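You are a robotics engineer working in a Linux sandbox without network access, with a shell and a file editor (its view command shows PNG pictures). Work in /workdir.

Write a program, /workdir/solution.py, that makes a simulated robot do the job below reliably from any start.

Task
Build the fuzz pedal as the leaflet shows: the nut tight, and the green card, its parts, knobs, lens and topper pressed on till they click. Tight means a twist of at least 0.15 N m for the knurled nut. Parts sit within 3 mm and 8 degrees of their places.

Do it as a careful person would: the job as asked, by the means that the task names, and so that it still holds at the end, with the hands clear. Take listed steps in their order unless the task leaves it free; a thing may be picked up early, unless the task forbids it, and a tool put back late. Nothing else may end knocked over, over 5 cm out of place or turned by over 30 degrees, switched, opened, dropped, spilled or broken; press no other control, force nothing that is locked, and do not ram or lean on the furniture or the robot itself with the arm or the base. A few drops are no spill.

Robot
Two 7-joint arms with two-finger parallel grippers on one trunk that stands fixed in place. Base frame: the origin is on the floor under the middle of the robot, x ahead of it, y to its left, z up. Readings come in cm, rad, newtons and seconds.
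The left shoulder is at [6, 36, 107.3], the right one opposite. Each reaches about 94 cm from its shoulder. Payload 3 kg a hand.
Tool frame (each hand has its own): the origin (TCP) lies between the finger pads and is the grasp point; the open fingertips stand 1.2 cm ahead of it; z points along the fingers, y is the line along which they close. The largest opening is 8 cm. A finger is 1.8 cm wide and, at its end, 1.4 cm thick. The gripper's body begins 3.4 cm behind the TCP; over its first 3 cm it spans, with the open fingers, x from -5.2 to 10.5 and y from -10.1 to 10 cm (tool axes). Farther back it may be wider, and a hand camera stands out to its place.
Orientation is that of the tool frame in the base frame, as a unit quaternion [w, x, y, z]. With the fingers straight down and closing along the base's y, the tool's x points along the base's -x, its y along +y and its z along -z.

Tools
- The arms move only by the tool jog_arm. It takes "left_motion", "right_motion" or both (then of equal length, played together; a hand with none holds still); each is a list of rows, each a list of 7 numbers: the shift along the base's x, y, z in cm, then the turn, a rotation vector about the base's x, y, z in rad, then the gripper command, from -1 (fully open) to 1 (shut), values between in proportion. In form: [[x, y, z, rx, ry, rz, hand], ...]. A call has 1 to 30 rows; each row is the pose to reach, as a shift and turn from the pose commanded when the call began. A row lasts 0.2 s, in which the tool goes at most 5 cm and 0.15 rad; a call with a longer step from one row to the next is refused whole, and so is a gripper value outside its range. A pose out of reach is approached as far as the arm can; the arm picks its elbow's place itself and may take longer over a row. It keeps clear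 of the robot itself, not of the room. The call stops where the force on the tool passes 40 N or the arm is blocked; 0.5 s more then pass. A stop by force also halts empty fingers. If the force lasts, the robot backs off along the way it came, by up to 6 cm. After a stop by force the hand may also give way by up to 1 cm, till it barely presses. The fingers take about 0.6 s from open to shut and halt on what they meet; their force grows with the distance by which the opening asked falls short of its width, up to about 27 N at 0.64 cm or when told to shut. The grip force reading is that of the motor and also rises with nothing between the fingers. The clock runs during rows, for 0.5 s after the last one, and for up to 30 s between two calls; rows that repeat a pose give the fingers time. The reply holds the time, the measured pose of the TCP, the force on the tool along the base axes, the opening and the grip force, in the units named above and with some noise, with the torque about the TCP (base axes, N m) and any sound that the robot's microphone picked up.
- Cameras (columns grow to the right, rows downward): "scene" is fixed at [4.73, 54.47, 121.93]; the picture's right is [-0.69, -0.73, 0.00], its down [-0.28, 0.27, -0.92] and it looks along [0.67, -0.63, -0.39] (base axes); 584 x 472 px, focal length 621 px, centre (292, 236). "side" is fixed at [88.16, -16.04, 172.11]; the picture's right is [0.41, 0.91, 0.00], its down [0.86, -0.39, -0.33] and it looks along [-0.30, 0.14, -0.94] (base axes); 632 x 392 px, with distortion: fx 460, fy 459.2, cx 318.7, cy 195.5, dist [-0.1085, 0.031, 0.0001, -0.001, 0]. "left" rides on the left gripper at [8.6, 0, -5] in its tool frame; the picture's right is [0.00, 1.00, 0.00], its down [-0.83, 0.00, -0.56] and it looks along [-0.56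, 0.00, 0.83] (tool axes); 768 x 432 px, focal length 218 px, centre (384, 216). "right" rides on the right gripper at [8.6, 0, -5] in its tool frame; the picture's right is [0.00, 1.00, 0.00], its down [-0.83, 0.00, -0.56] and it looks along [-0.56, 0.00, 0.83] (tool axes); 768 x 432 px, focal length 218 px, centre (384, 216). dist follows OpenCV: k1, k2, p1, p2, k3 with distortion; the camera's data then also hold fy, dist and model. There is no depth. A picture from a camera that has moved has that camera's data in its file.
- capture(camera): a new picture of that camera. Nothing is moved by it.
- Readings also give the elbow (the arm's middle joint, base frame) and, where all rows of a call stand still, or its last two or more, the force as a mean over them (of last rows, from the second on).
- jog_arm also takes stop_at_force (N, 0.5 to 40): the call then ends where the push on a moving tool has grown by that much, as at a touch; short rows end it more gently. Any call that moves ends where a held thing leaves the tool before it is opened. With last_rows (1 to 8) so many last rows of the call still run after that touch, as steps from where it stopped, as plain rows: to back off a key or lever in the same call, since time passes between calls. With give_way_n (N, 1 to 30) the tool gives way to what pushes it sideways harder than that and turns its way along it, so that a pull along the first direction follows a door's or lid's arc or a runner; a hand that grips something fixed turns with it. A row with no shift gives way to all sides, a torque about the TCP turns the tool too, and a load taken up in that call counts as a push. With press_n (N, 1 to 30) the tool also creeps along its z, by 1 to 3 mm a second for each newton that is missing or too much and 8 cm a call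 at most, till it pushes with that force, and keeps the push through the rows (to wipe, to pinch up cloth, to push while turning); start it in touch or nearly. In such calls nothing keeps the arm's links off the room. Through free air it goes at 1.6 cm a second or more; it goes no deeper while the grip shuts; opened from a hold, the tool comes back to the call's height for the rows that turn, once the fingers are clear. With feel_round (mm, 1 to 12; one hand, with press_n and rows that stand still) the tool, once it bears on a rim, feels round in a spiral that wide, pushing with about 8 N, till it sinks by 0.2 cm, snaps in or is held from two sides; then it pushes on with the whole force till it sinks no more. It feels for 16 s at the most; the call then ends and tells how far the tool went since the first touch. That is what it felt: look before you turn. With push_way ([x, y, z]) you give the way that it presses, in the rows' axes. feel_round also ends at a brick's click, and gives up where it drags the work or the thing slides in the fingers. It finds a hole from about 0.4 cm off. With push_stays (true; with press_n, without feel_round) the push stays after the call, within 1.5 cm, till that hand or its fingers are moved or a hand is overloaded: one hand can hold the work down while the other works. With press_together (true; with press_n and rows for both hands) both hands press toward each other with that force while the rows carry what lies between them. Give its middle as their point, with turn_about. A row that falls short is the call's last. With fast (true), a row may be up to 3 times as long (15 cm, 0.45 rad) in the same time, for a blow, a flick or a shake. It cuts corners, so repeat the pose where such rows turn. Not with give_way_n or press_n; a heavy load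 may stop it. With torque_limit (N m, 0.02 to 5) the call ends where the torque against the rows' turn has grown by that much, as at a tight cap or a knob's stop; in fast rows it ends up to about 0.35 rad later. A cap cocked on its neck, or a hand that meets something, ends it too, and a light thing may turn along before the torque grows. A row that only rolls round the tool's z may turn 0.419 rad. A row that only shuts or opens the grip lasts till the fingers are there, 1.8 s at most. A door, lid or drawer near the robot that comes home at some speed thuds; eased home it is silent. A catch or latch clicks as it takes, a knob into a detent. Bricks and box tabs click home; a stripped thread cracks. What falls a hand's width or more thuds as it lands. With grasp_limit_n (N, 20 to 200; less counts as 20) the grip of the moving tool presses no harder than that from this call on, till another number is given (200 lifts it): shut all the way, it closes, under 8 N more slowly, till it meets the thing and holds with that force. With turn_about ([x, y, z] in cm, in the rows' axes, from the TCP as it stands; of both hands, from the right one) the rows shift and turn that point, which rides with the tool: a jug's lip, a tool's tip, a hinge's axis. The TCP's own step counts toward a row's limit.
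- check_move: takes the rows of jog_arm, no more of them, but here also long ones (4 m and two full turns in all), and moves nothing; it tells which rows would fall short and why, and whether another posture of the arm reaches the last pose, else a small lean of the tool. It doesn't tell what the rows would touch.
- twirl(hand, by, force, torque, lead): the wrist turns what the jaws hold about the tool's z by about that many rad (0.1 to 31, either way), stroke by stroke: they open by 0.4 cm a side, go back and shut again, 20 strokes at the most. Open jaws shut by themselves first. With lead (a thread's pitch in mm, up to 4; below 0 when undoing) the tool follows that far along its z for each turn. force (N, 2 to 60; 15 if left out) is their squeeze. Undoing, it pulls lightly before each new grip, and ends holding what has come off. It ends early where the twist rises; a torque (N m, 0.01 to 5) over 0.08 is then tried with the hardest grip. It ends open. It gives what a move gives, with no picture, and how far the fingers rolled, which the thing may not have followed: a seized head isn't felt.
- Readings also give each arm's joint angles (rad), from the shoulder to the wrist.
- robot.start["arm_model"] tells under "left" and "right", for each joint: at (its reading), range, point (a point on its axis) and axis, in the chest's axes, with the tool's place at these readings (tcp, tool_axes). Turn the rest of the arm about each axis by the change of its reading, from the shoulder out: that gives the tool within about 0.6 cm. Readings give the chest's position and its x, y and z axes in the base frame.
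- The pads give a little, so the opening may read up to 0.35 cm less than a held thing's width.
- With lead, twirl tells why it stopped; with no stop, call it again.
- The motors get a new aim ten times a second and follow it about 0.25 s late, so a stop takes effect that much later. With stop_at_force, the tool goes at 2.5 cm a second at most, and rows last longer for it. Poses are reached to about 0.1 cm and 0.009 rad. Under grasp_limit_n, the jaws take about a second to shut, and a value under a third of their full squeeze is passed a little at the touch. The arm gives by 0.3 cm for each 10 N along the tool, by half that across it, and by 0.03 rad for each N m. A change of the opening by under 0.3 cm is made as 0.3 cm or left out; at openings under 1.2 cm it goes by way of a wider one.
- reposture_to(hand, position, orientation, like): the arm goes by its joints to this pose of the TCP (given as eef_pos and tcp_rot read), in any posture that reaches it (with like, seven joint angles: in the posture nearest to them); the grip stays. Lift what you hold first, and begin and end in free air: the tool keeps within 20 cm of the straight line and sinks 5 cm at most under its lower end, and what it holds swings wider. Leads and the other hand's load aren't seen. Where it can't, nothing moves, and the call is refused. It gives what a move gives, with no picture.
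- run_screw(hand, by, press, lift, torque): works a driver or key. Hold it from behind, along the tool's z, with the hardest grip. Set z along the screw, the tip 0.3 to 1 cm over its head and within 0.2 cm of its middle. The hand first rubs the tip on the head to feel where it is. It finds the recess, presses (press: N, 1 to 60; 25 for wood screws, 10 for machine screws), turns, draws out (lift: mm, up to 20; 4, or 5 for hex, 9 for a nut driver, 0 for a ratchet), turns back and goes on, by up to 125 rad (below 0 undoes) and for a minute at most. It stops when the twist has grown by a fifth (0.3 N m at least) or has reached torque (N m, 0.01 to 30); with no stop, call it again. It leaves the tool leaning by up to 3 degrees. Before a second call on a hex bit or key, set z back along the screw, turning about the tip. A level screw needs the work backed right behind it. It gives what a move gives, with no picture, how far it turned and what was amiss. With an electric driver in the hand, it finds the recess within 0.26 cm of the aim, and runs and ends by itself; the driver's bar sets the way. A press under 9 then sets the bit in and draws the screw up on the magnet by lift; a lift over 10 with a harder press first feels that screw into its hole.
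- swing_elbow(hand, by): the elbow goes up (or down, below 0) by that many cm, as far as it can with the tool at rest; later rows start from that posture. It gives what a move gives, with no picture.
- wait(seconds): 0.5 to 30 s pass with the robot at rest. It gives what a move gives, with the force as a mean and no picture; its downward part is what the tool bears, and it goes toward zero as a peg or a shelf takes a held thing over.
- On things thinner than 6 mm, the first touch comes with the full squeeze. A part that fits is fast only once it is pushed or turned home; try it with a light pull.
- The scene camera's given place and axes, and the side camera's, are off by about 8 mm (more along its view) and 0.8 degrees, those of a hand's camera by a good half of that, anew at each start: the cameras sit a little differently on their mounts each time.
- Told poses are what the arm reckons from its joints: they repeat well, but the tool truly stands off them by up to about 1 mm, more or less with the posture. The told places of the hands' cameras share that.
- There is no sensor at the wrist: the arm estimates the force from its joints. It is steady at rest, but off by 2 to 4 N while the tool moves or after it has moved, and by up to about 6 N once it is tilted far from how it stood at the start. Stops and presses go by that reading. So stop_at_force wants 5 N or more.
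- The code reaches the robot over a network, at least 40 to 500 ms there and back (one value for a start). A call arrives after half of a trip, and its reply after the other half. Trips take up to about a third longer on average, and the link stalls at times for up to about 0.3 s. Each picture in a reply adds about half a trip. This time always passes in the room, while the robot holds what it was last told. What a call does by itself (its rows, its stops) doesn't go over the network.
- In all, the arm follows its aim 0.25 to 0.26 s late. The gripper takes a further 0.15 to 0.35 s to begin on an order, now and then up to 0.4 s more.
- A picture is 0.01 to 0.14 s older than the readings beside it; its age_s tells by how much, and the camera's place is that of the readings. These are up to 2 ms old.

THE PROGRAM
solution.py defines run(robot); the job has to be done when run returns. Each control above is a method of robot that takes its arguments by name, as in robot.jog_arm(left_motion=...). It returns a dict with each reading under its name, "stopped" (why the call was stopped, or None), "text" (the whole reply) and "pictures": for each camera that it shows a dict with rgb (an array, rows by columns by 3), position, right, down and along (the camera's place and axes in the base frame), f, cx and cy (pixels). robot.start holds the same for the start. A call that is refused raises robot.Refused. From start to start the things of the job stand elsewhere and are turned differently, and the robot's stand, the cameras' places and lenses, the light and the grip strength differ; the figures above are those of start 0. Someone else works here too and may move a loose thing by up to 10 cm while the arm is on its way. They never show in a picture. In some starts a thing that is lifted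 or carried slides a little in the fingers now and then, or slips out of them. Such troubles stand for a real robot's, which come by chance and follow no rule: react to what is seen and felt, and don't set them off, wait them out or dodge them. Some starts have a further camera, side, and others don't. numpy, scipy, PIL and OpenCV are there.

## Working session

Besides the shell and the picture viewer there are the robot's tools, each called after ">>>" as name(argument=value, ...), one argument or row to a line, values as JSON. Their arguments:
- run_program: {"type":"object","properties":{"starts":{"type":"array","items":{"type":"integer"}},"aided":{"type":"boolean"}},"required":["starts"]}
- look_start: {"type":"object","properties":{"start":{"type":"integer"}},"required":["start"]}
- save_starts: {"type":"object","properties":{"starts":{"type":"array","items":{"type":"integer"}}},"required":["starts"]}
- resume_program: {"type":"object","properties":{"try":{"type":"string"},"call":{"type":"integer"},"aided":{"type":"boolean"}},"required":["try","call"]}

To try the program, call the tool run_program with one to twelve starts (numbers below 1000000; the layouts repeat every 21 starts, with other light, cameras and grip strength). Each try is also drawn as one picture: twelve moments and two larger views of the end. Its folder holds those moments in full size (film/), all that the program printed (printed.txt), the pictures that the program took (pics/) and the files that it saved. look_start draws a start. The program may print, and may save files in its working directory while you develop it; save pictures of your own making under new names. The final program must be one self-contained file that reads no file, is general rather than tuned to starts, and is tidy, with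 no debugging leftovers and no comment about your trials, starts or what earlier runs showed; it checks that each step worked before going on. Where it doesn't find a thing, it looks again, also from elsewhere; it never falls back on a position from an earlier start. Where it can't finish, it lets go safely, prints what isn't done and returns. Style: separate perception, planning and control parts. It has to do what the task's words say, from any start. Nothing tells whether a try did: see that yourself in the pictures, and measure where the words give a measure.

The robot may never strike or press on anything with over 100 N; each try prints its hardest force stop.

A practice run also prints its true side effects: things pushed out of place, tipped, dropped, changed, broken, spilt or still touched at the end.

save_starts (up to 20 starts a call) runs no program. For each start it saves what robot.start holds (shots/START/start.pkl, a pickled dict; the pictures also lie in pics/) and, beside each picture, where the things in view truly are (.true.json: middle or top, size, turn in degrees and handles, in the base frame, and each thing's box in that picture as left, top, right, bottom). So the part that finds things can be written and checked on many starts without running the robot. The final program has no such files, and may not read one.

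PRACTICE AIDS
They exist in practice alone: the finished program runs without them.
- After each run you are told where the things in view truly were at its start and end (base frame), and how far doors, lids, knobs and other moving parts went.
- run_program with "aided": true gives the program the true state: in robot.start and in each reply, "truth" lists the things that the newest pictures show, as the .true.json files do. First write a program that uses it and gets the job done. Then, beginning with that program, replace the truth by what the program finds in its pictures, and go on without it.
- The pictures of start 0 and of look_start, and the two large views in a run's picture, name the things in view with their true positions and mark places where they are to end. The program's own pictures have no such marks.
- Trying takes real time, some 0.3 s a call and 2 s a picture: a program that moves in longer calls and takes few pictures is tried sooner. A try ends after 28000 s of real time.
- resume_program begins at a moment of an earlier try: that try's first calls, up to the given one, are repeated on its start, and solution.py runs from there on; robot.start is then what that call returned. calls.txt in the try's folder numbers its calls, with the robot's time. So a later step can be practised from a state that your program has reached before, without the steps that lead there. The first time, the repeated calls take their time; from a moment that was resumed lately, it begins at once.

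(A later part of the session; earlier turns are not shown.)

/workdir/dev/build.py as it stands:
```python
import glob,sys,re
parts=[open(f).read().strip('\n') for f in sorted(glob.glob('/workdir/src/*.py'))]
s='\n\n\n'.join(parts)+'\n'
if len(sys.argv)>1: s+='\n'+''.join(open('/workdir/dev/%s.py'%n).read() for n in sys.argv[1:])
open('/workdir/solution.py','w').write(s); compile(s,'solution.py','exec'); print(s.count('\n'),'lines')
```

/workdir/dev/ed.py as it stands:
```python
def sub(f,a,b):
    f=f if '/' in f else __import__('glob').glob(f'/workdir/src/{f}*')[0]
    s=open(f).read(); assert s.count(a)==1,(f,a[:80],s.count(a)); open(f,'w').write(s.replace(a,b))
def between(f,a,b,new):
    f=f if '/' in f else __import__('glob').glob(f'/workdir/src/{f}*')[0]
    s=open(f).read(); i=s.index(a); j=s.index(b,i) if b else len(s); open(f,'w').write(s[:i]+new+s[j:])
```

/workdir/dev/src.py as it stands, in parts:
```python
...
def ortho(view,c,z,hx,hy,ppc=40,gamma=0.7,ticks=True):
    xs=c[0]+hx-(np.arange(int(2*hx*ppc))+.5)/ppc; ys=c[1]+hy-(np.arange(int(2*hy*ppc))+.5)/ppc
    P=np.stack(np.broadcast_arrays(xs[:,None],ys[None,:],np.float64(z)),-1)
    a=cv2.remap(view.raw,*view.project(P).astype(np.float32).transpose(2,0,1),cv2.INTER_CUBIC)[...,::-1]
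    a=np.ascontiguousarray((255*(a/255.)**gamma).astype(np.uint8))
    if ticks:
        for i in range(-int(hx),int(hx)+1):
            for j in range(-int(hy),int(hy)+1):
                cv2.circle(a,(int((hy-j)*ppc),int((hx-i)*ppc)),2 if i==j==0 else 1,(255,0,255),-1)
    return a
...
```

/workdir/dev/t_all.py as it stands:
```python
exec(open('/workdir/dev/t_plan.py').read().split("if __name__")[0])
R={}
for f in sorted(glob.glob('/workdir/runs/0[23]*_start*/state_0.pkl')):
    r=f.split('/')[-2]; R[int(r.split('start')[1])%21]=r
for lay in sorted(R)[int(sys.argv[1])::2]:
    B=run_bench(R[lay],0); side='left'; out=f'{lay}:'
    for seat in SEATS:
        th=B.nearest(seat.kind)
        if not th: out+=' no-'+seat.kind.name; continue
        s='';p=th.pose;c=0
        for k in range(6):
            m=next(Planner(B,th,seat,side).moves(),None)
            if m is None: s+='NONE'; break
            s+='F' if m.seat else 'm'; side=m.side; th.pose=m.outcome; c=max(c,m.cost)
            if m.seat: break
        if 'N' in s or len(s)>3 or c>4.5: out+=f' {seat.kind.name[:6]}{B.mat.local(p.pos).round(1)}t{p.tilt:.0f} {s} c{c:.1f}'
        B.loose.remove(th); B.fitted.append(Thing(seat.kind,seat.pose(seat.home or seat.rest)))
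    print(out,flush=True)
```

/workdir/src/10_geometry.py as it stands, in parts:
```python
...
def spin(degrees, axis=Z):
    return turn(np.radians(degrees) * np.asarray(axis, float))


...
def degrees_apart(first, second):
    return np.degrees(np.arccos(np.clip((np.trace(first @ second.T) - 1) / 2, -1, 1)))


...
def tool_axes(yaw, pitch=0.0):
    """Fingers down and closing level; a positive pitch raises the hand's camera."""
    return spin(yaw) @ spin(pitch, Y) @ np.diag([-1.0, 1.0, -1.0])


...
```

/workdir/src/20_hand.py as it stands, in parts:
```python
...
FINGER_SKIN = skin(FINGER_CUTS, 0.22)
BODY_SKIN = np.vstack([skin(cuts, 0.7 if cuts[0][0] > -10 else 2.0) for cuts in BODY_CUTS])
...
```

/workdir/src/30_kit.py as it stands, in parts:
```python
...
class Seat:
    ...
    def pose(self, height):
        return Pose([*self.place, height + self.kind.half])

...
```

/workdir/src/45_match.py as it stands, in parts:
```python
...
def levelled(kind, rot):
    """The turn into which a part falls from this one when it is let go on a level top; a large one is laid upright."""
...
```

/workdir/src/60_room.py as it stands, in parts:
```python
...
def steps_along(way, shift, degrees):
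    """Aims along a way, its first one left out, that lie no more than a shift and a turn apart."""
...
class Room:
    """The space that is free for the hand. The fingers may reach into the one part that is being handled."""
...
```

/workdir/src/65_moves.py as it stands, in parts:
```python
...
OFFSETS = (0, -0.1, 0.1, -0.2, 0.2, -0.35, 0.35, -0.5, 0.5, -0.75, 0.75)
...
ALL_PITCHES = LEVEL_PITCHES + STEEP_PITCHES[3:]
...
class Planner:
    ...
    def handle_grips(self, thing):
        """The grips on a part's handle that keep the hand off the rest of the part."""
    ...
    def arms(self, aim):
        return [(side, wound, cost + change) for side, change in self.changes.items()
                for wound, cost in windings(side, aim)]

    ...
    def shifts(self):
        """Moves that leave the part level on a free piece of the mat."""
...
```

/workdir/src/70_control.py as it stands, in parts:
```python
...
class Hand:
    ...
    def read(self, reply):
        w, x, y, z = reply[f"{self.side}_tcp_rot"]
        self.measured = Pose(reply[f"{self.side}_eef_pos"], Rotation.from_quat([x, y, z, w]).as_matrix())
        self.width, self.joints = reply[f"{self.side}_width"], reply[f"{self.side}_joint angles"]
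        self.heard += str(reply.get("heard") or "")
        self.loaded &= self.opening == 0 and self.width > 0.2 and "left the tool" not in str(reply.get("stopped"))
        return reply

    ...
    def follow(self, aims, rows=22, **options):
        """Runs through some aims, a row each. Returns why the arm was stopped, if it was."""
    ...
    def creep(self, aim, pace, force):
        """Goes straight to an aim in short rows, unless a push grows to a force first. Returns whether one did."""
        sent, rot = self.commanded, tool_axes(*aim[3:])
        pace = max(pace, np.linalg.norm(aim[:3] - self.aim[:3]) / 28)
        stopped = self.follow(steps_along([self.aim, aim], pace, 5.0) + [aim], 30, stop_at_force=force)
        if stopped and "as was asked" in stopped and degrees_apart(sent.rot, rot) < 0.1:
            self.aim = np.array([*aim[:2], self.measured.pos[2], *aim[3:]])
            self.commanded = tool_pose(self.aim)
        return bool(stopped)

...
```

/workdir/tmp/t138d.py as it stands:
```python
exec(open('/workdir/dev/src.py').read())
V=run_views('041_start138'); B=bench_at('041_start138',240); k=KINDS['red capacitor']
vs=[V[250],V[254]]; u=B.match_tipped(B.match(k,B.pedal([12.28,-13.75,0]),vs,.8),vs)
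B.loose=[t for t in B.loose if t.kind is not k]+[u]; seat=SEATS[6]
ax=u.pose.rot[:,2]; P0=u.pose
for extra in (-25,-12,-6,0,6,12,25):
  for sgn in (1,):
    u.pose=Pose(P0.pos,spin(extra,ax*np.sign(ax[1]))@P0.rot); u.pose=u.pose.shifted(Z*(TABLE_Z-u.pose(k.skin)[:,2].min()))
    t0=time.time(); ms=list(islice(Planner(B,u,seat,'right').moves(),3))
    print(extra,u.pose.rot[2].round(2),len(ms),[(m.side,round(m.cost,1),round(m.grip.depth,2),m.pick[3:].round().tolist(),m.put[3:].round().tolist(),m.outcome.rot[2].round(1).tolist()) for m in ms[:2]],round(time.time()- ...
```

```bash
cd /workdir && cat > tmp/e4.py <<'EOF'
exec(open('/workdir/dev/ed.py').read())
between('65','    def shifts(self):','        for cost, side, pick, grip, pitch, after, height, resting in sorted(ranked','''    def shifts(self):
        """Moves that leave the part level on a free piece of the mat. One that leans far may be tipped on or back."""
        thing, rot, options = self.thing, self.thing.pose.rot, []
        back = levelled(thing.kind, rot)
        on = levelled(thing.kind, rot @ back.T @ rot)
        grips = self.handle_grips(thing) if thing.kind.handle else self.grips(thing, ALL_PITCHES, OFFSETS, square=False)
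        for grip in grips:
            yaw, pitch = grip.aim[3:]
            grip.cost += 0.02 * abs(pitch)
            for after in [back] + [on] * int(degrees_apart(back, on) > 45):
                lean = Rotation.from_matrix(after @ rot.T).as_rotvec(degrees=True)
                levelling = round(pitch + lean @ tool_axes(yaw)[:, 1])
                options.append((grip, float(np.clip(levelling, min(ALL_PITCHES), max(ALL_PITCHES))), after))
        return self.set_downs(thing, options, 10, may_topple=not thing.kind.large)

    def set_downs(self, thing, options, choices, may_topple=False):
        """Moves on to the mat. Each option holds a grip, the pitch at the release and the part's turn after it."""
        kind, steady, toppling, tried = thing.kind, [], [], set()
        for grip, pitch, after in options:
            tool = tool_axes(grip.aim[3], pitch)
            rot = tool @ grip.held.rot
            height, resting = (-(kind.skin @ r[2]).min() for r in (rot, after))
            hand_low = -(np.vstack([FINGER_SKIN, BODY_SKIN]) @ tool[2]).min()
            drop = max(0, hand_low + Room.GAP - height + (tool @ grip.held.pos)[2])
            tipping = np.degrees(np.arctan2(np.ptp(kind.skin @ after.T @ spin(grip.aim[3])[:, 0]) / 2, resting))
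            unsteady = degrees_apart(rot, after) / tipping
            ranked = steady if unsteady < (0.9 if kind.large else 0.6) else toppling
            if drop < 0.3 and (may_topple or ranked is steady):
                cost = grip.cost + 3 * drop + 2 * unsteady
                ranked += [(cost + effort, side, pick, grip, pitch, after, height + drop, resting)
                           for side, pick, effort in self.arms(grip.aim)]
        ranked = steady or toppling
''')
EOF
python3 tmp/e4.py; python3 tmp/t138d.py | sed 's/np.float64//g' | cut -c1-200; cat dev/t_random.py | head -40; ls tmp/*all*.txt 2>/dev/null
```

```text
-25 [-0.97 -0.22 -0.02] 3 [('right', (2.4), (0.56), [14.0, -20.0], [14.0, -32.0], [-1.0, 0.0, -0.0]), ('right', (2.3), (0.56), [14.0, -20.0], [14.0, -32.0], [-1.0, 0.0, -0.0])] 3.2
-12 [-0.9  -0.44 -0.02] 3 [('right', (3.1), (0.47), [16.0, -27.0], [-44.0, 37.0], [0.0, -1.0, -0.0]), ('right', (3.3), (0.47), [16.0, -27.0], [16.0, 37.0], [0.0, -1.0, -0.0])] 3.7
-6 [-0.85 -0.53 -0.02] 3 [('right', (3.1), (0.43), [17.0, -32.0], [17.0, 26.0], [0.0, -1.0, -0.0]), ('right', (3.2), (0.43), [17.0, -32.0], [-13.0, 26.0], [0.0, -1.0, -0.0])] 3.3
0 [-0.79 -0.61 -0.02] 3 [('right', (3.3), (0.35), [18.0, -32.0], [18.0, 20.0], [0.0, -1.0, -0.0]), ('right', (3.3), (0.35), [18.0, -32.0], [-12.0, 20.0], [0.0, -1.0, -0.0])] 3.1
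6 [-0.72 -0.69 -0.02] 3 [('right', (3.1), (0.46), [17.0, -27.0], [17.0, 19.0], [0.0, -1.0, -0.0]), ('right', (3.1), (0.46), [17.0, -27.0], [47.0, 19.0], [0.0, -1.0, -0.0])] 3.1
12 [-0.64 -0.77 -0.02] 3 [('right', (3.2), (0.38), [17.0, -32.0], [17.0, 8.0], [0.0, -1.0, -0.0]), ('right', (2.8), (0.38), [17.0, -32.0], [47.0, 8.0], [0.0, -1.0, -0.0])] 3.2
25 [-0.45 -0.89 -0.02] 3 [('right', (3.0), (0.56), [18.0, -27.0], [18.0, 0.0], [0.0, -1.0, -0.0]), ('right', (3.0), (0.56), [18.0, -27.0], [48.0, 0.0], [0.0, -1.0, -0.0])] 3.1
exec(open('/workdir/dev/t_plan.py').read().split("if __name__")[0])
seed,N=int(sys.argv[1]),int(sys.argv[2]); only=[int(a) for a in sys.argv[3:]]
bad=0;tot=0
for it in only or range(N):
    rng=np.random.default_rng([seed,it])
    f=RUNS[rng.integers(len(RUNS))]; B=bench_of(f); k=int(rng.choice([i for i,s in enumerate(SEATS) if not s.kind.large]))
    for seat in SEATS[:k]:
        t=B.nearest(seat.kind)
        if t: B.loose.remove(t)
        B.fitted.append(Thing(seat.kind,seat.pose(seat.home or seat.rest)))
    seat=SEATS[k]; th=B.nearest(seat.kind)
    if not th: continue
    G=B.relief(B.solids(but=th),B.mat.pos,np.array([30,55]),0.05); mode='move' if it%2 else 'drop'
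    for _ in range(200):
        if mode=='move':
            p=th.pose.pos+spin(rng.uniform(0,360))@X*rng.uniform(4,10); rot=spin(rng.uniform(0,360))@levelled(th.kind,th.pose.rot)
        else:
            p=th.pose.pos+rng.uniform(0,1)*(B.pedal(seat.pose(0).pos)-th.pose.pos)+rng.normal(0,2,3); T=resting_turns(th.kind); rot=levelled(th.kind,Rotation.random(random_state=rng).as_matrix())
        sk=th.kind.skin@rot.T; u=G.at(p+sk*1.03); u2=G.at(p+sk*(1+1/np.linalg.norm(sk[:,:2],axis=1).max())) if mode=='move' else u
        L=B.mat.local(p+sk)
        if np.ptp(u)<0.01 and u.max()<76.05 and u2.max()<u.max()+0.01+1.0*(u.max()<75.5) and L[:,0].min()>-12.8 and not (L[:,0].max()>14 and -33<L[:,1].mean()<9): break
    else: continue
    th.pose=Pose([*p[:2],u.max()-sk[:,2].min()],rot); side='left'; line=f'{it} {f[-10:-8]} x{B.mat.pos[0]:.0f} {mode} {seat.kind.name[:7]} {B.mat.local(th.pose.pos).round(1)} t{th.pose.tilt:.0f}'; t0=time.time(); p0=th.pose
    for j in range(6):
        m=next(Planner(B,th,seat,side).moves(),None)
        if m is None: break
        line+='\n      '+show(B,m) if only else ' '+('F' if m.seat else 'm'); side=m.side; th.pose=m.outcome
        if m.seat: break
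    tot+=1
    if only or not (m and m.seat):
        near=sorted((round(float(np.linalg.norm(t.pose(t.kind.skin)[:,:2]-p0.pos[:2],axis=1).min()),1),t.kind.name[:6]) for t in B.loose if t is not th)[:2]
        bad+=1; print(line,'NONE' if not m else '',near,f'{time.time()-t0:.0f}s',flush=True)
print('bad',bad,'of',tot)
```

```bash
cd /workdir && cat > tmp/e5.py <<'EOF'
exec(open('/workdir/dev/ed.py').read())
sub('70','''        pace = max(pace, np.linalg.norm(aim[:3] - self.aim[:3]) / 28)
        stopped = self.follow(steps_along([self.aim, aim], pace, 5.0) + [aim], 30, stop_at_force=force)
''','''        way = [self.aim] + steps_along([self.aim, aim], max(pace, np.linalg.norm(aim[:3] - self.aim[:3]) / 25), 5.0)
        easing = steps_along(way[-2:], 0.08, 5.0)
        stopped = self.follow(way[1:-1] + easing + [aim], 30, stop_at_force=force)
''')
EOF
python3 tmp/e5.py; (timeout 570 python3 dev/t_all.py 0 > tmp/r1.txt 2>&1 & timeout 570 python3 dev/t_all.py 1 > tmp/r2.txt 2>&1; wait); cat tmp/r1.txt tmp/r2.txt | cut -c1-230
```

```text
0:
2:
4:
6:
8:
10: chip[ 11.  -17.1   0.1]t102 mmF c5.0
12:
14:
16:
18:
20:
1:
3:
5:
7: yellow[-11.7 -11.4  -0.6]t90 mmmF c2.8
9:
11:
13:
15:
17:
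19:
```

```bash
cd /workdir && python3 dev/build.py && timeout 550 python3 dev/mock.py 42 2>&1 | tail -3; python3 dev/build.py trace
```

```text
2275 lines
The pedal is built.
2355 lines
```

>>> run_program(
  starts=[159,157,144,145,146,147,148,149],
  aided=true,
)

```text
start 159: the program ran to its end; ended at 2263 s after 981 calls; force stops 0; side effects: none; picture: runs/042_start159/film.png
truly, at the start (base frame, cm): pedal battery middle [59.9, 44.7, 75.9], turned 23.0 degrees; board spacer middle [59.3, 26.8, 76.9], turned 146.0 degrees; board spacer middle [68.5, 37.5, 76.9], turned -74.0 degrees; board spacer middle [72.0, 32.2, 76.9], turned 170.0 degrees; board spacer middle [82.2, 28.7, 75.9], turned 55.0 degrees; pedal cover middle [69.2, 18.8, 77.8], turned -90.0 degrees; switch washer middle [75.0, -13.5, 77.0], turned -90.0 degrees; pedal circuit card middle [69.2, 27.2, 78.8], turned -90.0 degrees; chip middle [59.0, -1.9, 76.4], turned -48.0 degrees; film capacitor middle [81.5, -5.8, 75.9], turned 18.0 degrees; film capacitor middle [59.4, -9.4, 76.4], turned -1.0 degrees; knurled nut middle [71.9, -19.6, 76.4], turned -149.0 degrees; pedal knob middle [62.8, -23.4, 76.7], turned -115.0 degrees; pedal knob middle [63.8, -19.4, 76.7], turned 80.0 degrees; pedal knob middle [63.4, -7.0, 76.7], turned -90.0 degrees; lamp lens middle [57.5, 6.3, 75.5], turned -83.0 degrees
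truly, at the end (base frame, cm): pedal battery middle [69.2, 8.0, 77.2], turned -90.0 degrees; pedal cover middle [69.2, 8.0, 78.2], turned -90.0 degrees; switch washer middle [65.1, 8.0, 80.1], turned -90.0 degrees; pedal circuit card middle [69.2, 8.0, 80.1], turned -90.0 degrees; film capacitor middle [69.5, 6.3, 79.0], turned 90.0 degrees; film capacitor middle [67.1, 6.3, 79.0], turned 90.0 degrees; knurled nut middle [65.0, 8.0, 80.7], turned -168.0 degrees; pedal knob middle [71.2, 8.0, 80.9], turned -89.0 degrees; pedal knob middle [73.8, 9.4, 80.9], turned -91.0 degrees; pedal knob middle [73.8, 6.6, 80.9], turned -90.0 degrees; lamp lens middle [68.2, 8.0, 80.6], turned -83.0 degrees; switch topper middle [65.0, 8.0, 82.0], turned -145.0 degrees; tax form middle [63.5, -77.0, 75.6], its own corners [[47.1, -71.0, 73.5], [53.6, -91.6, 75.1], [80.1, -83.0, 75.8], [73.4, -62.5, 75.8]], 100% lying open
The pedal is built.

start 157: the program ran to its end; ended at 2010 s after 811 calls; force stops 0; side effects: none; picture: runs/042_start157/film.png
truly, at the start (base frame, cm): pedal battery middle [68.9, 32.8, 75.9], turned 14.0 degrees; board spacer middle [79.0, 29.1, 75.9], turned -77.0 degrees; board spacer middle [64.3, 29.6, 75.9], turned -163.0 degrees; board spacer middle [72.0, 16.9, 76.9], turned 57.0 degrees; board spacer middle [84.6, 17.2, 76.9], turned 83.0 degrees; pedal cover middle [74.2, 3.8, 77.8], turned -90.0 degrees; switch washer middle [80.0, -28.5, 77.0], turned -90.0 degrees; pedal circuit card middle [74.2, 12.2, 78.8], turned -90.0 degrees; chip middle [84.6, -24.0, 76.4], turned -9.0 degrees; film capacitor middle [76.2, -36.4, 76.4], turned 99.0 degrees; film capacitor middle [63.0, -14.9, 75.7], turned 178.0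 degrees; knurled nut middle [82.7, -37.7, 76.4], turned -23.0 degrees; pedal knob middle [61.4, -7.7, 75.9], turned -93.0 degrees; pedal knob middle [70.2, -32.0, 76.7], turned 53.0 degrees; pedal knob middle [61.7, -34.3, 75.9], turned -105.0 degrees; lamp lens middle [62.5, -24.7, 75.5], turned 86.0 degrees
truly, at the end (base frame, cm): pedal battery middle [74.2, -6.9, 77.2], turned -90.0 degrees; board spacer middle [68.6, -5.0, 77.2], turned -77.0 degrees; board spacer middle [68.6, -9.0, 77.2], turned -162.0 degrees; board spacer middle [79.8, -9.0, 77.2], turned 101.0 degrees; board spacer middle [79.8, -5.0, 77.2], turned 80.0 degrees; pedal cover middle [74.2, -7.0, 78.2], turned -90.0 degrees; switch washer middle [70.0, -7.0, 80.1], turned -90.0 degrees; pedal circuit card middle [74.2, -7.0, 80.1], turned -90.0 degrees; chip middle [73.2, -5.5, 78.8], turned -91.0 degrees; film capacitor middle [74.5, -8.7, 79.0], turned 90.0 degrees; film capacitor middle [72.1, -8.7, 79.0], turned 90.0 degrees; knurled nut middle [70.0, -7.0, 80.7], turned -39.0 degrees; pedal knob middle [78.8, -8.4, 80.9], turned -90.0 degrees; pedal knob middle [78.8, -5.6, 80.9], turned -90.0 degrees; pedal knob middle [76.2, -7.0, 80.9], turned -90.0 degrees; lamp lens middle [73.2, -7.0, 80.6], turned 87.0 degrees
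The pedal is built.

start 144: the program ran to its end; ended at 1421 s after 669 calls; force stops 0; side effects: none; picture: runs/042_start144/film.png
truly, at the start (base frame, cm): pedal battery middle [73.3, 25.4, 76.9], turned 81.0 degrees; board spacer middle [77.9, 16.3, 75.9], turned 17.0 degrees; board spacer middle [58.5, 28.5, 75.9], turned -153.0 degrees; board spacer middle [56.0, 21.5, 76.9], turned -49.0 degrees; board spacer middle [61.3, 22.8, 76.9], turned 142.0 degrees; pedal cover middle [64.2, 3.8, 77.8], turned -90.0 degrees; switch washer middle [70.0, -28.5, 77.0], turned -90.0 degrees; pedal circuit card middle [64.2, 12.2, 78.8], turned -90.0 degrees; chip middle [58.9, -36.4, 76.4], turned 101.0 degrees; film capacitor middle [52.3, -21.4, 75.4], turned -160.0 degrees; film capacitor middle [63.8, -31.9, 76.4], turned 164.0 degrees; knurled nut middle [75.4, -37.7, 76.0], turned 10.0 degrees; pedal knob middle [73.4, -32.5, 76.7], turned -149.0 degrees; pedal knob middle [64.0, -36.2, 76.7], turned -25.0 degrees; pedal knob middle [60.5, -32.9, 76.7], turned -86.0 degrees; lamp lens middle [52.5, -9.2, 75.5], turned -121.0 degrees
truly, at the end (base frame, cm): pedal battery middle [64.2, -7.0, 77.2], turned -90.0 degrees; board spacer middle [69.8, -9.0, 77.2], turned 32.0 degrees; board spacer middle [58.6, -5.0, 77.2], turned -79.0 degrees; board spacer middle [69.8, -5.0, 77.2], turned -81.0 degrees; board spacer middle [58.6, -9.0, 77.2], turned 115.0 degrees; pedal cover middle [64.2, -6.9, 78.2], turned -90.0 degrees; switch washer middle [60.0, -7.0, 80.1], turned -90.0 degrees; pedal circuit card middle [64.2, -7.0, 80.1], turned -90.0 degrees; chip middle [63.2, -5.5, 78.8], turned -90.0 degrees; film capacitor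 middle [64.5, -8.7, 79.0], turned -90.0 degrees; film capacitor middle [62.1, -8.7, 79.0], turned 90.0 degrees; knurled nut middle [60.0, -7.0, 80.7], turned -10.0 degrees; pedal knob middle [68.8, -5.6, 80.9], turned -91.0 degrees; pedal knob middle [66.2, -7.0, 80.9], turned -89.0 degrees; pedal knob middle [68.8, -8.4, 80.9], turned -90.0 degrees; lamp lens middle [63.2, -7.0, 80.6], turned -121.0 degrees
The pedal is built.

start 145: the program ran to its end; ended at 1694 s after 756 calls; force stops 0; side effects: none; picture: runs/042_start145/film.png
truly, at the start (base frame, cm): pedal battery middle [63.7, 31.4, 75.9], turned -25.0 degrees; board spacer middle [73.4, 19.4, 75.9], turned -141.0 degrees; board spacer middle [68.2, 10.7, 76.9], turned 178.0 degrees; board spacer middle [62.0, 22.0, 76.9], turned 144.0 degrees; board spacer middle [56.7, 28.6, 75.9], turned -127.0 degrees; pedal cover middle [59.2, 3.8, 77.8], turned -90.0 degrees; switch washer middle [65.0, -28.5, 77.0], turned -90.0 degrees; pedal circuit card middle [59.2, 12.2, 78.8], turned -90.0 degrees; chip middle [56.1, -30.3, 76.4], turned -94.0 degrees; film capacitor middle [62.4, -34.7, 76.4], turned -130.0 degrees; film capacitor middle [49.6, -6.1, 76.4], turned 27.0 degrees; knurled nut middle [52.9, -37.4, 76.4], turned -68.0 degrees; pedal knob middle [65.0, -22.0, 76.7], turned -90.0 degrees; pedal knob middle [59.2, -22.0, 76.7], turned -90.0 degrees; pedal knob middle [52.3, -32.7, 76.7], turned -120.0 degrees; lamp lens middle [69.4, -34.2, 76.5], turned 35.0 degrees
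truly, at the end (base frame, cm): pedal battery middle [59.3, -7.0, 77.2], turned -90.0 degrees; board spacer middle [64.9, -5.0, 77.2], turned 143.0 degrees; board spacer middle [53.7, -5.0, 77.2], turned -171.0 degrees; pedal cover middle [59.2, -7.0, 78.1], turned -90.0 degrees; switch washer middle [55.1, -7.1, 80.1], turned -88.0 degrees; pedal circuit card middle [59.3, -7.0, 80.1], turned -90.0 degrees; chip middle [58.3, -5.5, 78.8], turned -90.0 degrees; film capacitor middle [59.6, -8.7, 79.0], turned -91.0 degrees; film capacitor middle [57.2, -8.7, 79.0], turned 90.0 degrees; knurled nut middle [55.1, -7.0, 80.7], turned -88.0 degrees; pedal knob middle [63.9, -5.6, 80.9], turned -90.0 degrees; pedal knob middle [63.9, -8.4, 81.0], turned -90.0 degrees; pedal knob middle [61.3, -7.0, 80.9], turned -90.0 degrees; lamp lens middle [58.3, -7.0, 80.6], turned 34.0 degrees; switch topper middle [55.1, -7.0, 82.0], turned -114.0 degrees
The pedal is built.

start 146: the program ran to its end; ended at 1696 s after 706 calls; force stops 0; side effects: none; picture: runs/042_start146/film.png
truly, at the start (base frame, cm): pedal battery middle [58.9, 16.5, 76.9], turned -81.0 degrees; board spacer middle [64.7, 23.1, 76.9], turned 0.0 degrees; board spacer middle [82.5, 10.2, 75.9], turned -90.0 degrees; board spacer middle [77.1, 11.0, 76.9], turned 5.0 degrees; board spacer middle [65.3, 27.7, 75.9], turned -150.0 degrees; pedal cover middle [69.2, 3.8, 77.8], turned -90.0 degrees; switch washer middle [75.0, -28.5, 77.0], turned -90.0 degrees; pedal circuit card middle [69.2, 12.2, 78.8], turned -90.0 degrees; chip middle [58.1, -18.7, 76.0], turned 151.0 degrees; film capacitor middle [59.6, -7.0, 76.4], turned 55.0 degrees; film capacitor middle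 [63.4, -15.5, 76.6], turned -90.0 degrees; knurled nut middle [59.1, -33.9, 76.4], turned 104.0 degrees; pedal knob middle [75.2, -33.8, 76.7], turned -177.0 degrees; pedal knob middle [61.8, -38.8, 76.7], turned 180.0 degrees; pedal knob middle [79.5, -35.9, 76.7], turned -53.0 degrees; lamp lens middle [76.1, -37.3, 76.5], turned 0.0 degrees
truly, at the end (base frame, cm): pedal battery middle [69.3, -6.9, 77.2], turned -90.0 degrees; board spacer middle [63.7, -9.0, 77.2], turned -8.0 degrees; board spacer middle [74.9, -4.9, 77.2], turned -104.0 degrees; board spacer middle [63.7, -5.0, 77.2], turned 166.0 degrees; pedal cover middle [69.2, -6.9, 78.1], turned -90.0 degrees; switch washer middle [65.1, -6.9, 80.1], turned -90.0 degrees; pedal circuit card middle [69.3, -7.0, 80.1], turned -90.0 degrees; chip middle [68.3, -5.5, 78.8], turned -90.0 degrees; film capacitor middle [69.6, -8.7, 79.0], turned 90.0 degrees; film capacitor middle [67.2, -8.7, 79.0], turned -90.0 degrees; knurled nut middle [65.1, -7.0, 80.7], turned 86.0 degrees; pedal knob middle [73.9, -8.4, 80.9], turned -90.0 degrees; pedal knob middle [71.3, -7.0, 80.9], turned -90.0 degrees; pedal knob middle [73.9, -5.6, 80.9], turned -95.0 degrees; lamp lens middle [68.3, -7.0, 80.6], turned 1.0 degrees; switch topper middle [65.1, -7.0, 82.0], turned -20.0 degrees
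The pedal is built.

start 147: the program ran to its end; ended at 2338 s after 1084 calls; force stops 0; side effects: none; picture: runs/042_start147/film.png
truly, at the start (base frame, cm): pedal battery middle [72.4, 21.3, 76.9], turned 8.0 degrees; board spacer middle [75.3, 13.0, 75.9], turned -28.0 degrees; board spacer middle [58.9, 27.6, 75.9], turned 53.0 degrees; board spacer middle [75.7, 26.8, 75.5], turned -73.0 degrees; board spacer middle [62.7, 29.9, 75.9], turned -2.0 degrees; pedal cover middle [63.2, 3.1, 77.8], turned 87.0 degrees; switch washer middle [70.0, -28.5, 77.0], turned -90.0 degrees; pedal circuit card middle [64.2, 12.2, 78.8], turned -90.0 degrees; chip middle [72.0, -31.8, 76.4], turned 117.0 degrees; film capacitor middle [67.8, -34.7, 76.4], turned 66.0 degrees; film capacitor middle [53.9, -24.8, 76.4], turned -163.0 degrees; knurled nut middle [56.3, -38.2, 76.4], turned 90.0 degrees; pedal knob middle [73.8, -36.5, 76.7], turned 92.0 degrees; pedal knob middle [64.2, -22.0, 76.7], turned -90.0 degrees; pedal knob middle [52.4, -31.8, 75.9], turned -92.0 degrees; lamp lens middle [61.4, -37.0, 76.5], turned -15.0 degrees
truly, at the end (base frame, cm): pedal battery middle [64.2, -7.0, 77.2], turned -90.0 degrees; board spacer middle [69.9, -9.0, 77.2], turned 9.0 degrees; board spacer middle [69.9, -5.0, 77.2], turned -7.0 degrees; board spacer middle [58.7, -9.0, 77.2], turned -3.0 degrees; pedal cover middle [64.3, -6.9, 78.2], turned -90.0 degrees; switch washer middle [60.0, -7.0, 80.1], turned -89.0 degrees; pedal circuit card middle [64.3, -7.0, 80.1], turned -90.0 degrees; chip middle [63.3, -5.5, 78.8], turned -90.0 degrees; film capacitor middle [64.6, -8.7, 79.0], turned 90.0 degrees; film capacitor middle [62.2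, -8.7, 79.0], turned 90.0 degrees; knurled nut middle [60.1, -7.0, 80.7], turned 75.0 degrees; pedal knob middle [66.3, -7.0, 80.9], turned -89.0 degrees; pedal knob middle [68.9, -8.4, 80.9], turned -89.0 degrees; pedal knob middle [68.9, -5.6, 80.9], turned -90.0 degrees; lamp lens middle [63.3, -7.0, 80.6], turned -14.0 degrees; switch topper middle [60.1, -7.0, 82.0], turned -9.0 degrees
The pedal is built.

start 148: the program ran to its end; ended at 1438 s after 671 calls; force stops 0; side effects: none; picture: runs/042_start148/film.png
truly, at the start (base frame, cm): pedal battery middle [71.1, 18.6, 76.9], turned -95.0 degrees; board spacer middle [53.1, 9.2, 75.9], turned -169.0 degrees; board spacer middle [54.9, 18.6, 76.9], turned 160.0 degrees; board spacer middle [73.1, 11.2, 76.9], turned -137.0 degrees; board spacer middle [57.1, 27.0, 75.9], turned 141.0 degrees; pedal cover middle [62.2, -4.3, 77.8], turned -90.0 degrees; switch washer middle [70.0, -33.5, 77.0], turned -90.0 degrees; pedal circuit card middle [64.2, 7.2, 78.8], turned -90.0 degrees; chip middle [53.8, -30.0, 76.4], turned -46.0 degrees; film capacitor middle [64.4, -20.5, 76.6], turned -90.0 degrees; film capacitor middle [76.0, -25.9, 75.6], turned 7.0 degrees; knurled nut middle [58.3, -44.2, 76.4], turned 13.0 degrees; pedal knob middle [57.3, -36.0, 76.7], turned 53.0 degrees; pedal knob middle [52.3, -39.3, 75.7], turned 28.0 degrees; pedal knob middle [52.3, -19.9, 75.7], turned -121.0 degrees; lamp lens middle [64.7, -43.5, 76.5], turned 122.0 degrees
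truly, at the end (base frame, cm): pedal battery middle [64.3, -12.0, 77.2], turned -90.0 degrees; board spacer middle [69.9, -14.0, 77.2], turned -169.0 degrees; board spacer middle [58.7, -14.0, 77.2], turned 158.0 degrees; board spacer middle [69.9, -10.0, 77.2], turned -139.0 degrees; pedal cover middle [64.2, -12.0, 78.2], turned -90.0 degrees; switch washer middle [60.0, -12.0, 80.1], turned -90.0 degrees; pedal circuit card middle [64.3, -12.0, 80.1], turned -90.0 degrees; chip middle [63.3, -10.5, 78.8], turned -91.0 degrees; film capacitor middle [64.6, -13.7, 79.0], turned -90.0 degrees; film capacitor middle [62.2, -13.7, 79.0], turned 90.0 degrees; knurled nut middle [60.1, -12.0, 80.7], turned -2.0 degrees; pedal knob middle [68.9, -10.6, 80.9], turned -90.0 degrees; pedal knob middle [66.3, -12.0, 80.9], turned -90.0 degrees; pedal knob middle [68.9, -13.4, 80.9], turned -91.0 degrees; lamp lens middle [63.3, -12.0, 80.6], turned 122.0 degrees; switch topper middle [60.1, -12.0, 82.0], turned -134.0 degrees
The pedal is built.

start 149: the program ran to its end; ended at 2191 s after 875 calls; force stops 0; side effects: none; picture: runs/042_start149/film.png
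truly, at the start (base frame, cm): pedal battery middle [62.6, 30.5, 76.9], turned -147.0 degrees; board spacer middle [58.2, 23.2, 76.9], turned -163.0 degrees; board spacer middle [65.4, 15.4, 75.9], turned 17.0 degrees; board spacer middle [44.2, 32.0, 75.9], turned -14.0 degrees; board spacer middle [47.5, 30.4, 76.9], turned 28.0 degrees; pedal cover middle [54.2, 8.8, 77.8], turned -90.0 degrees; switch washer middle [60.0, -23.5, 77.0], turned -90.0 degrees; pedal circuit card middle [54.2, 17.2, 78.8], turned -90.0 degrees; chip middle [64.3, -26.6, 76.4], turned 51.0 degrees; film capacitor middle [62.7, -30.4, 76.4], turned 158.0 degrees; film capacitor middle [57.5, -32.1, 76.4], turned 166.0 degrees; knurled nut middle [52.2, -28.4, 76.4], turned 71.0 degrees; pedal knob middle [60.0, -17.0, 76.7], turned -90.0 degrees; pedal knob middle [42.6, -15.5, 75.7], turned -20.0 degrees; pedal knob middle [41.6, -12.6, 75.9], turned -78.0 degrees; lamp lens middle [65.8, -12.1, 75.6], turned -92.0 degrees
truly, at the end (base frame, cm): pedal battery middle [54.2, -2.0, 77.2], turned -90.0 degrees; board spacer middle [59.8, 0.0, 77.2], turned -161.0 degrees; board spacer middle [59.8, -4.0, 77.2], turned 17.0 degrees; board spacer middle [48.7, 0.0, 77.2], turned -15.0 degrees; board spacer middle [48.6, -4.0, 77.2], turned 25.0 degrees; pedal cover middle [54.2, -2.0, 78.2], turned -90.0 degrees; switch washer middle [50.1, -2.0, 80.1], turned -90.0 degrees; pedal circuit card middle [54.3, -2.0, 80.1], turned -90.0 degrees; chip middle [53.3, -0.5, 78.8], turned -90.0 degrees; film capacitor middle [54.6, -3.7, 79.0], turned 90.0 degrees; film capacitor middle [52.2, -3.7, 79.0], turned 90.0 degrees; knurled nut middle [50.1, -2.0, 80.7], turned 57.0 degrees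; pedal knob middle [58.9, -3.4, 80.9], turned -89.0 degrees; pedal knob middle [56.3, -2.0, 80.9], turned -89.0 degrees; pedal knob middle [58.9, -0.6, 80.9], turned -92.0 degrees; lamp lens middle [53.3, -2.0, 80.6], turned 10.0 degrees
The pedal is built.
```

```bash
cd /workdir; rm -rf keep/src_042; cp -r src keep/src_042; python3 dev/sum.py 042 | cut -c1-420; grep -h "knob" runs/042_start146/trace.txt | cut -c1-170 | tail -22
```

```text
start144 OK cpu125 t1421 mem345 n669 | 1spacer@73[F]:feel | 12knob@516[F]:NOT | 15topper@610[F]:feel
start145 OK cpu103 t1693 mem379 n756 | 0spacer@44[F]:NOT x2; spacer is no longer there. | 7yellow@299[mmFmmmF]:feel | 12knob@600[F]:feel | 15topper@690[F]:feel
start146 OK cpu131 t1696 mem349 n706 | 0spacer@44[FF]:fingers missed spacer.; NOT | 6red@239[mmF]:short x3 | 11nut@483[F]:feel
start147 OK cpu269 t2338 mem391 n1084 | survey[]:missing [] low ['spacer (-11.36,-26.10,0.35) s0.20'] | 0spacer@44[F]:NOT x4 | 3spacer@192[mF]:NOT x17; spacer is no longer there. x2; fingers missed spacer.; sweep x2 | 4battery@483[F]:feel | 6red@539[mmFmmF]:feel | 9cover@771[FF]:held thing left tool | 15topper@1027[F]:feel | 16lens@1055[F]:SLIDE[-0.0, -0.1, 0.3]@1068
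start148 OK cpu115 t1438 mem375 n671 | 7yellow@228[mFmmmF]: | 8chip@359[F]:feel
start149 OK cpu142 t2191 mem364 n875 | 4battery@143[FF]:held thing left tool; NOT | 6red@223[mmmmF]:held thing left tool; NOT x2; red capacitor is no longer there. | 7yellow@357[mmF]:held thing left tool; NOT | 16lens@773[mmmmF]:
start157 OK cpu216 t2010 mem344 n811 | survey[]:missing [] low ['chip (11.51,-17.16,-0.32) s0.18'] | 2spacer@105[F]:NOT x2; spacer is no longer there. | 6red@249[mF]:feel | 8chip@360[mF]:NOT x2 | 9cover@431[FF]:held thing left tool | 14knob@664[mmmF]:
start159 OK cpu187 t2263 mem349 n981 | survey[]:missing [] low ['red capacitor (6.88,11.40,0.89) s0.21'] | 4battery@147[F]:feel | 6red@206[mmmmmmmFmmmF]:NOT x2; sweep; fingers met something beside red capac x5 | 7yellow@486[mmFmmmmF]:feel | 12knob@829[F]:feel
[560] ===== 12 knob cpu118 r [0.4, 0.7, 0.1, 1.8, -0.1, 0.7, 0.5]
[564]  see knob (5.99,-26.84,0.77) yaw-87 t0 s0.97 v1  TRUE d[-0.1, -0.0, -0.1] y-87 t0
[586]  see knob (4.59,-1.43,4.97) yaw-1 t1 s1.00 v2  TRUE d[-0.0, -0.0, 0.0] y-1 t0
[590] ===== 13 knob cpu121 r [0.4, 0.9, -0.0, 1.4, 0.0, 0.9, 0.9]
[594]  see knob (10.34,-28.91,0.76) yaw36 t0 s0.71 v1  TRUE d[-0.0, -0.0, -0.1] y37 t0
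[615]  see knob (4.64,1.37,5.03) yaw-5 t2 s0.88 v2  TRUE d[0.0, -0.0, -0.0] y-5 t0
[619] ===== 14 knob cpu125 r [0.2, 0.9, 0.3, 1.3, -0.3, 1.0, -1.0]
[622]  see knob (-7.52,-31.84,0.75) yaw-90 t0 s0.79 v1  TRUE d[-0.0, 0.0, -0.0] y-90 t0
[645]  see knob (2.04,-0.03,4.93) yaw-0 t1 s0.94 v2  TRUE d[-0.0, -0.0, 0.1] y0 t0
```

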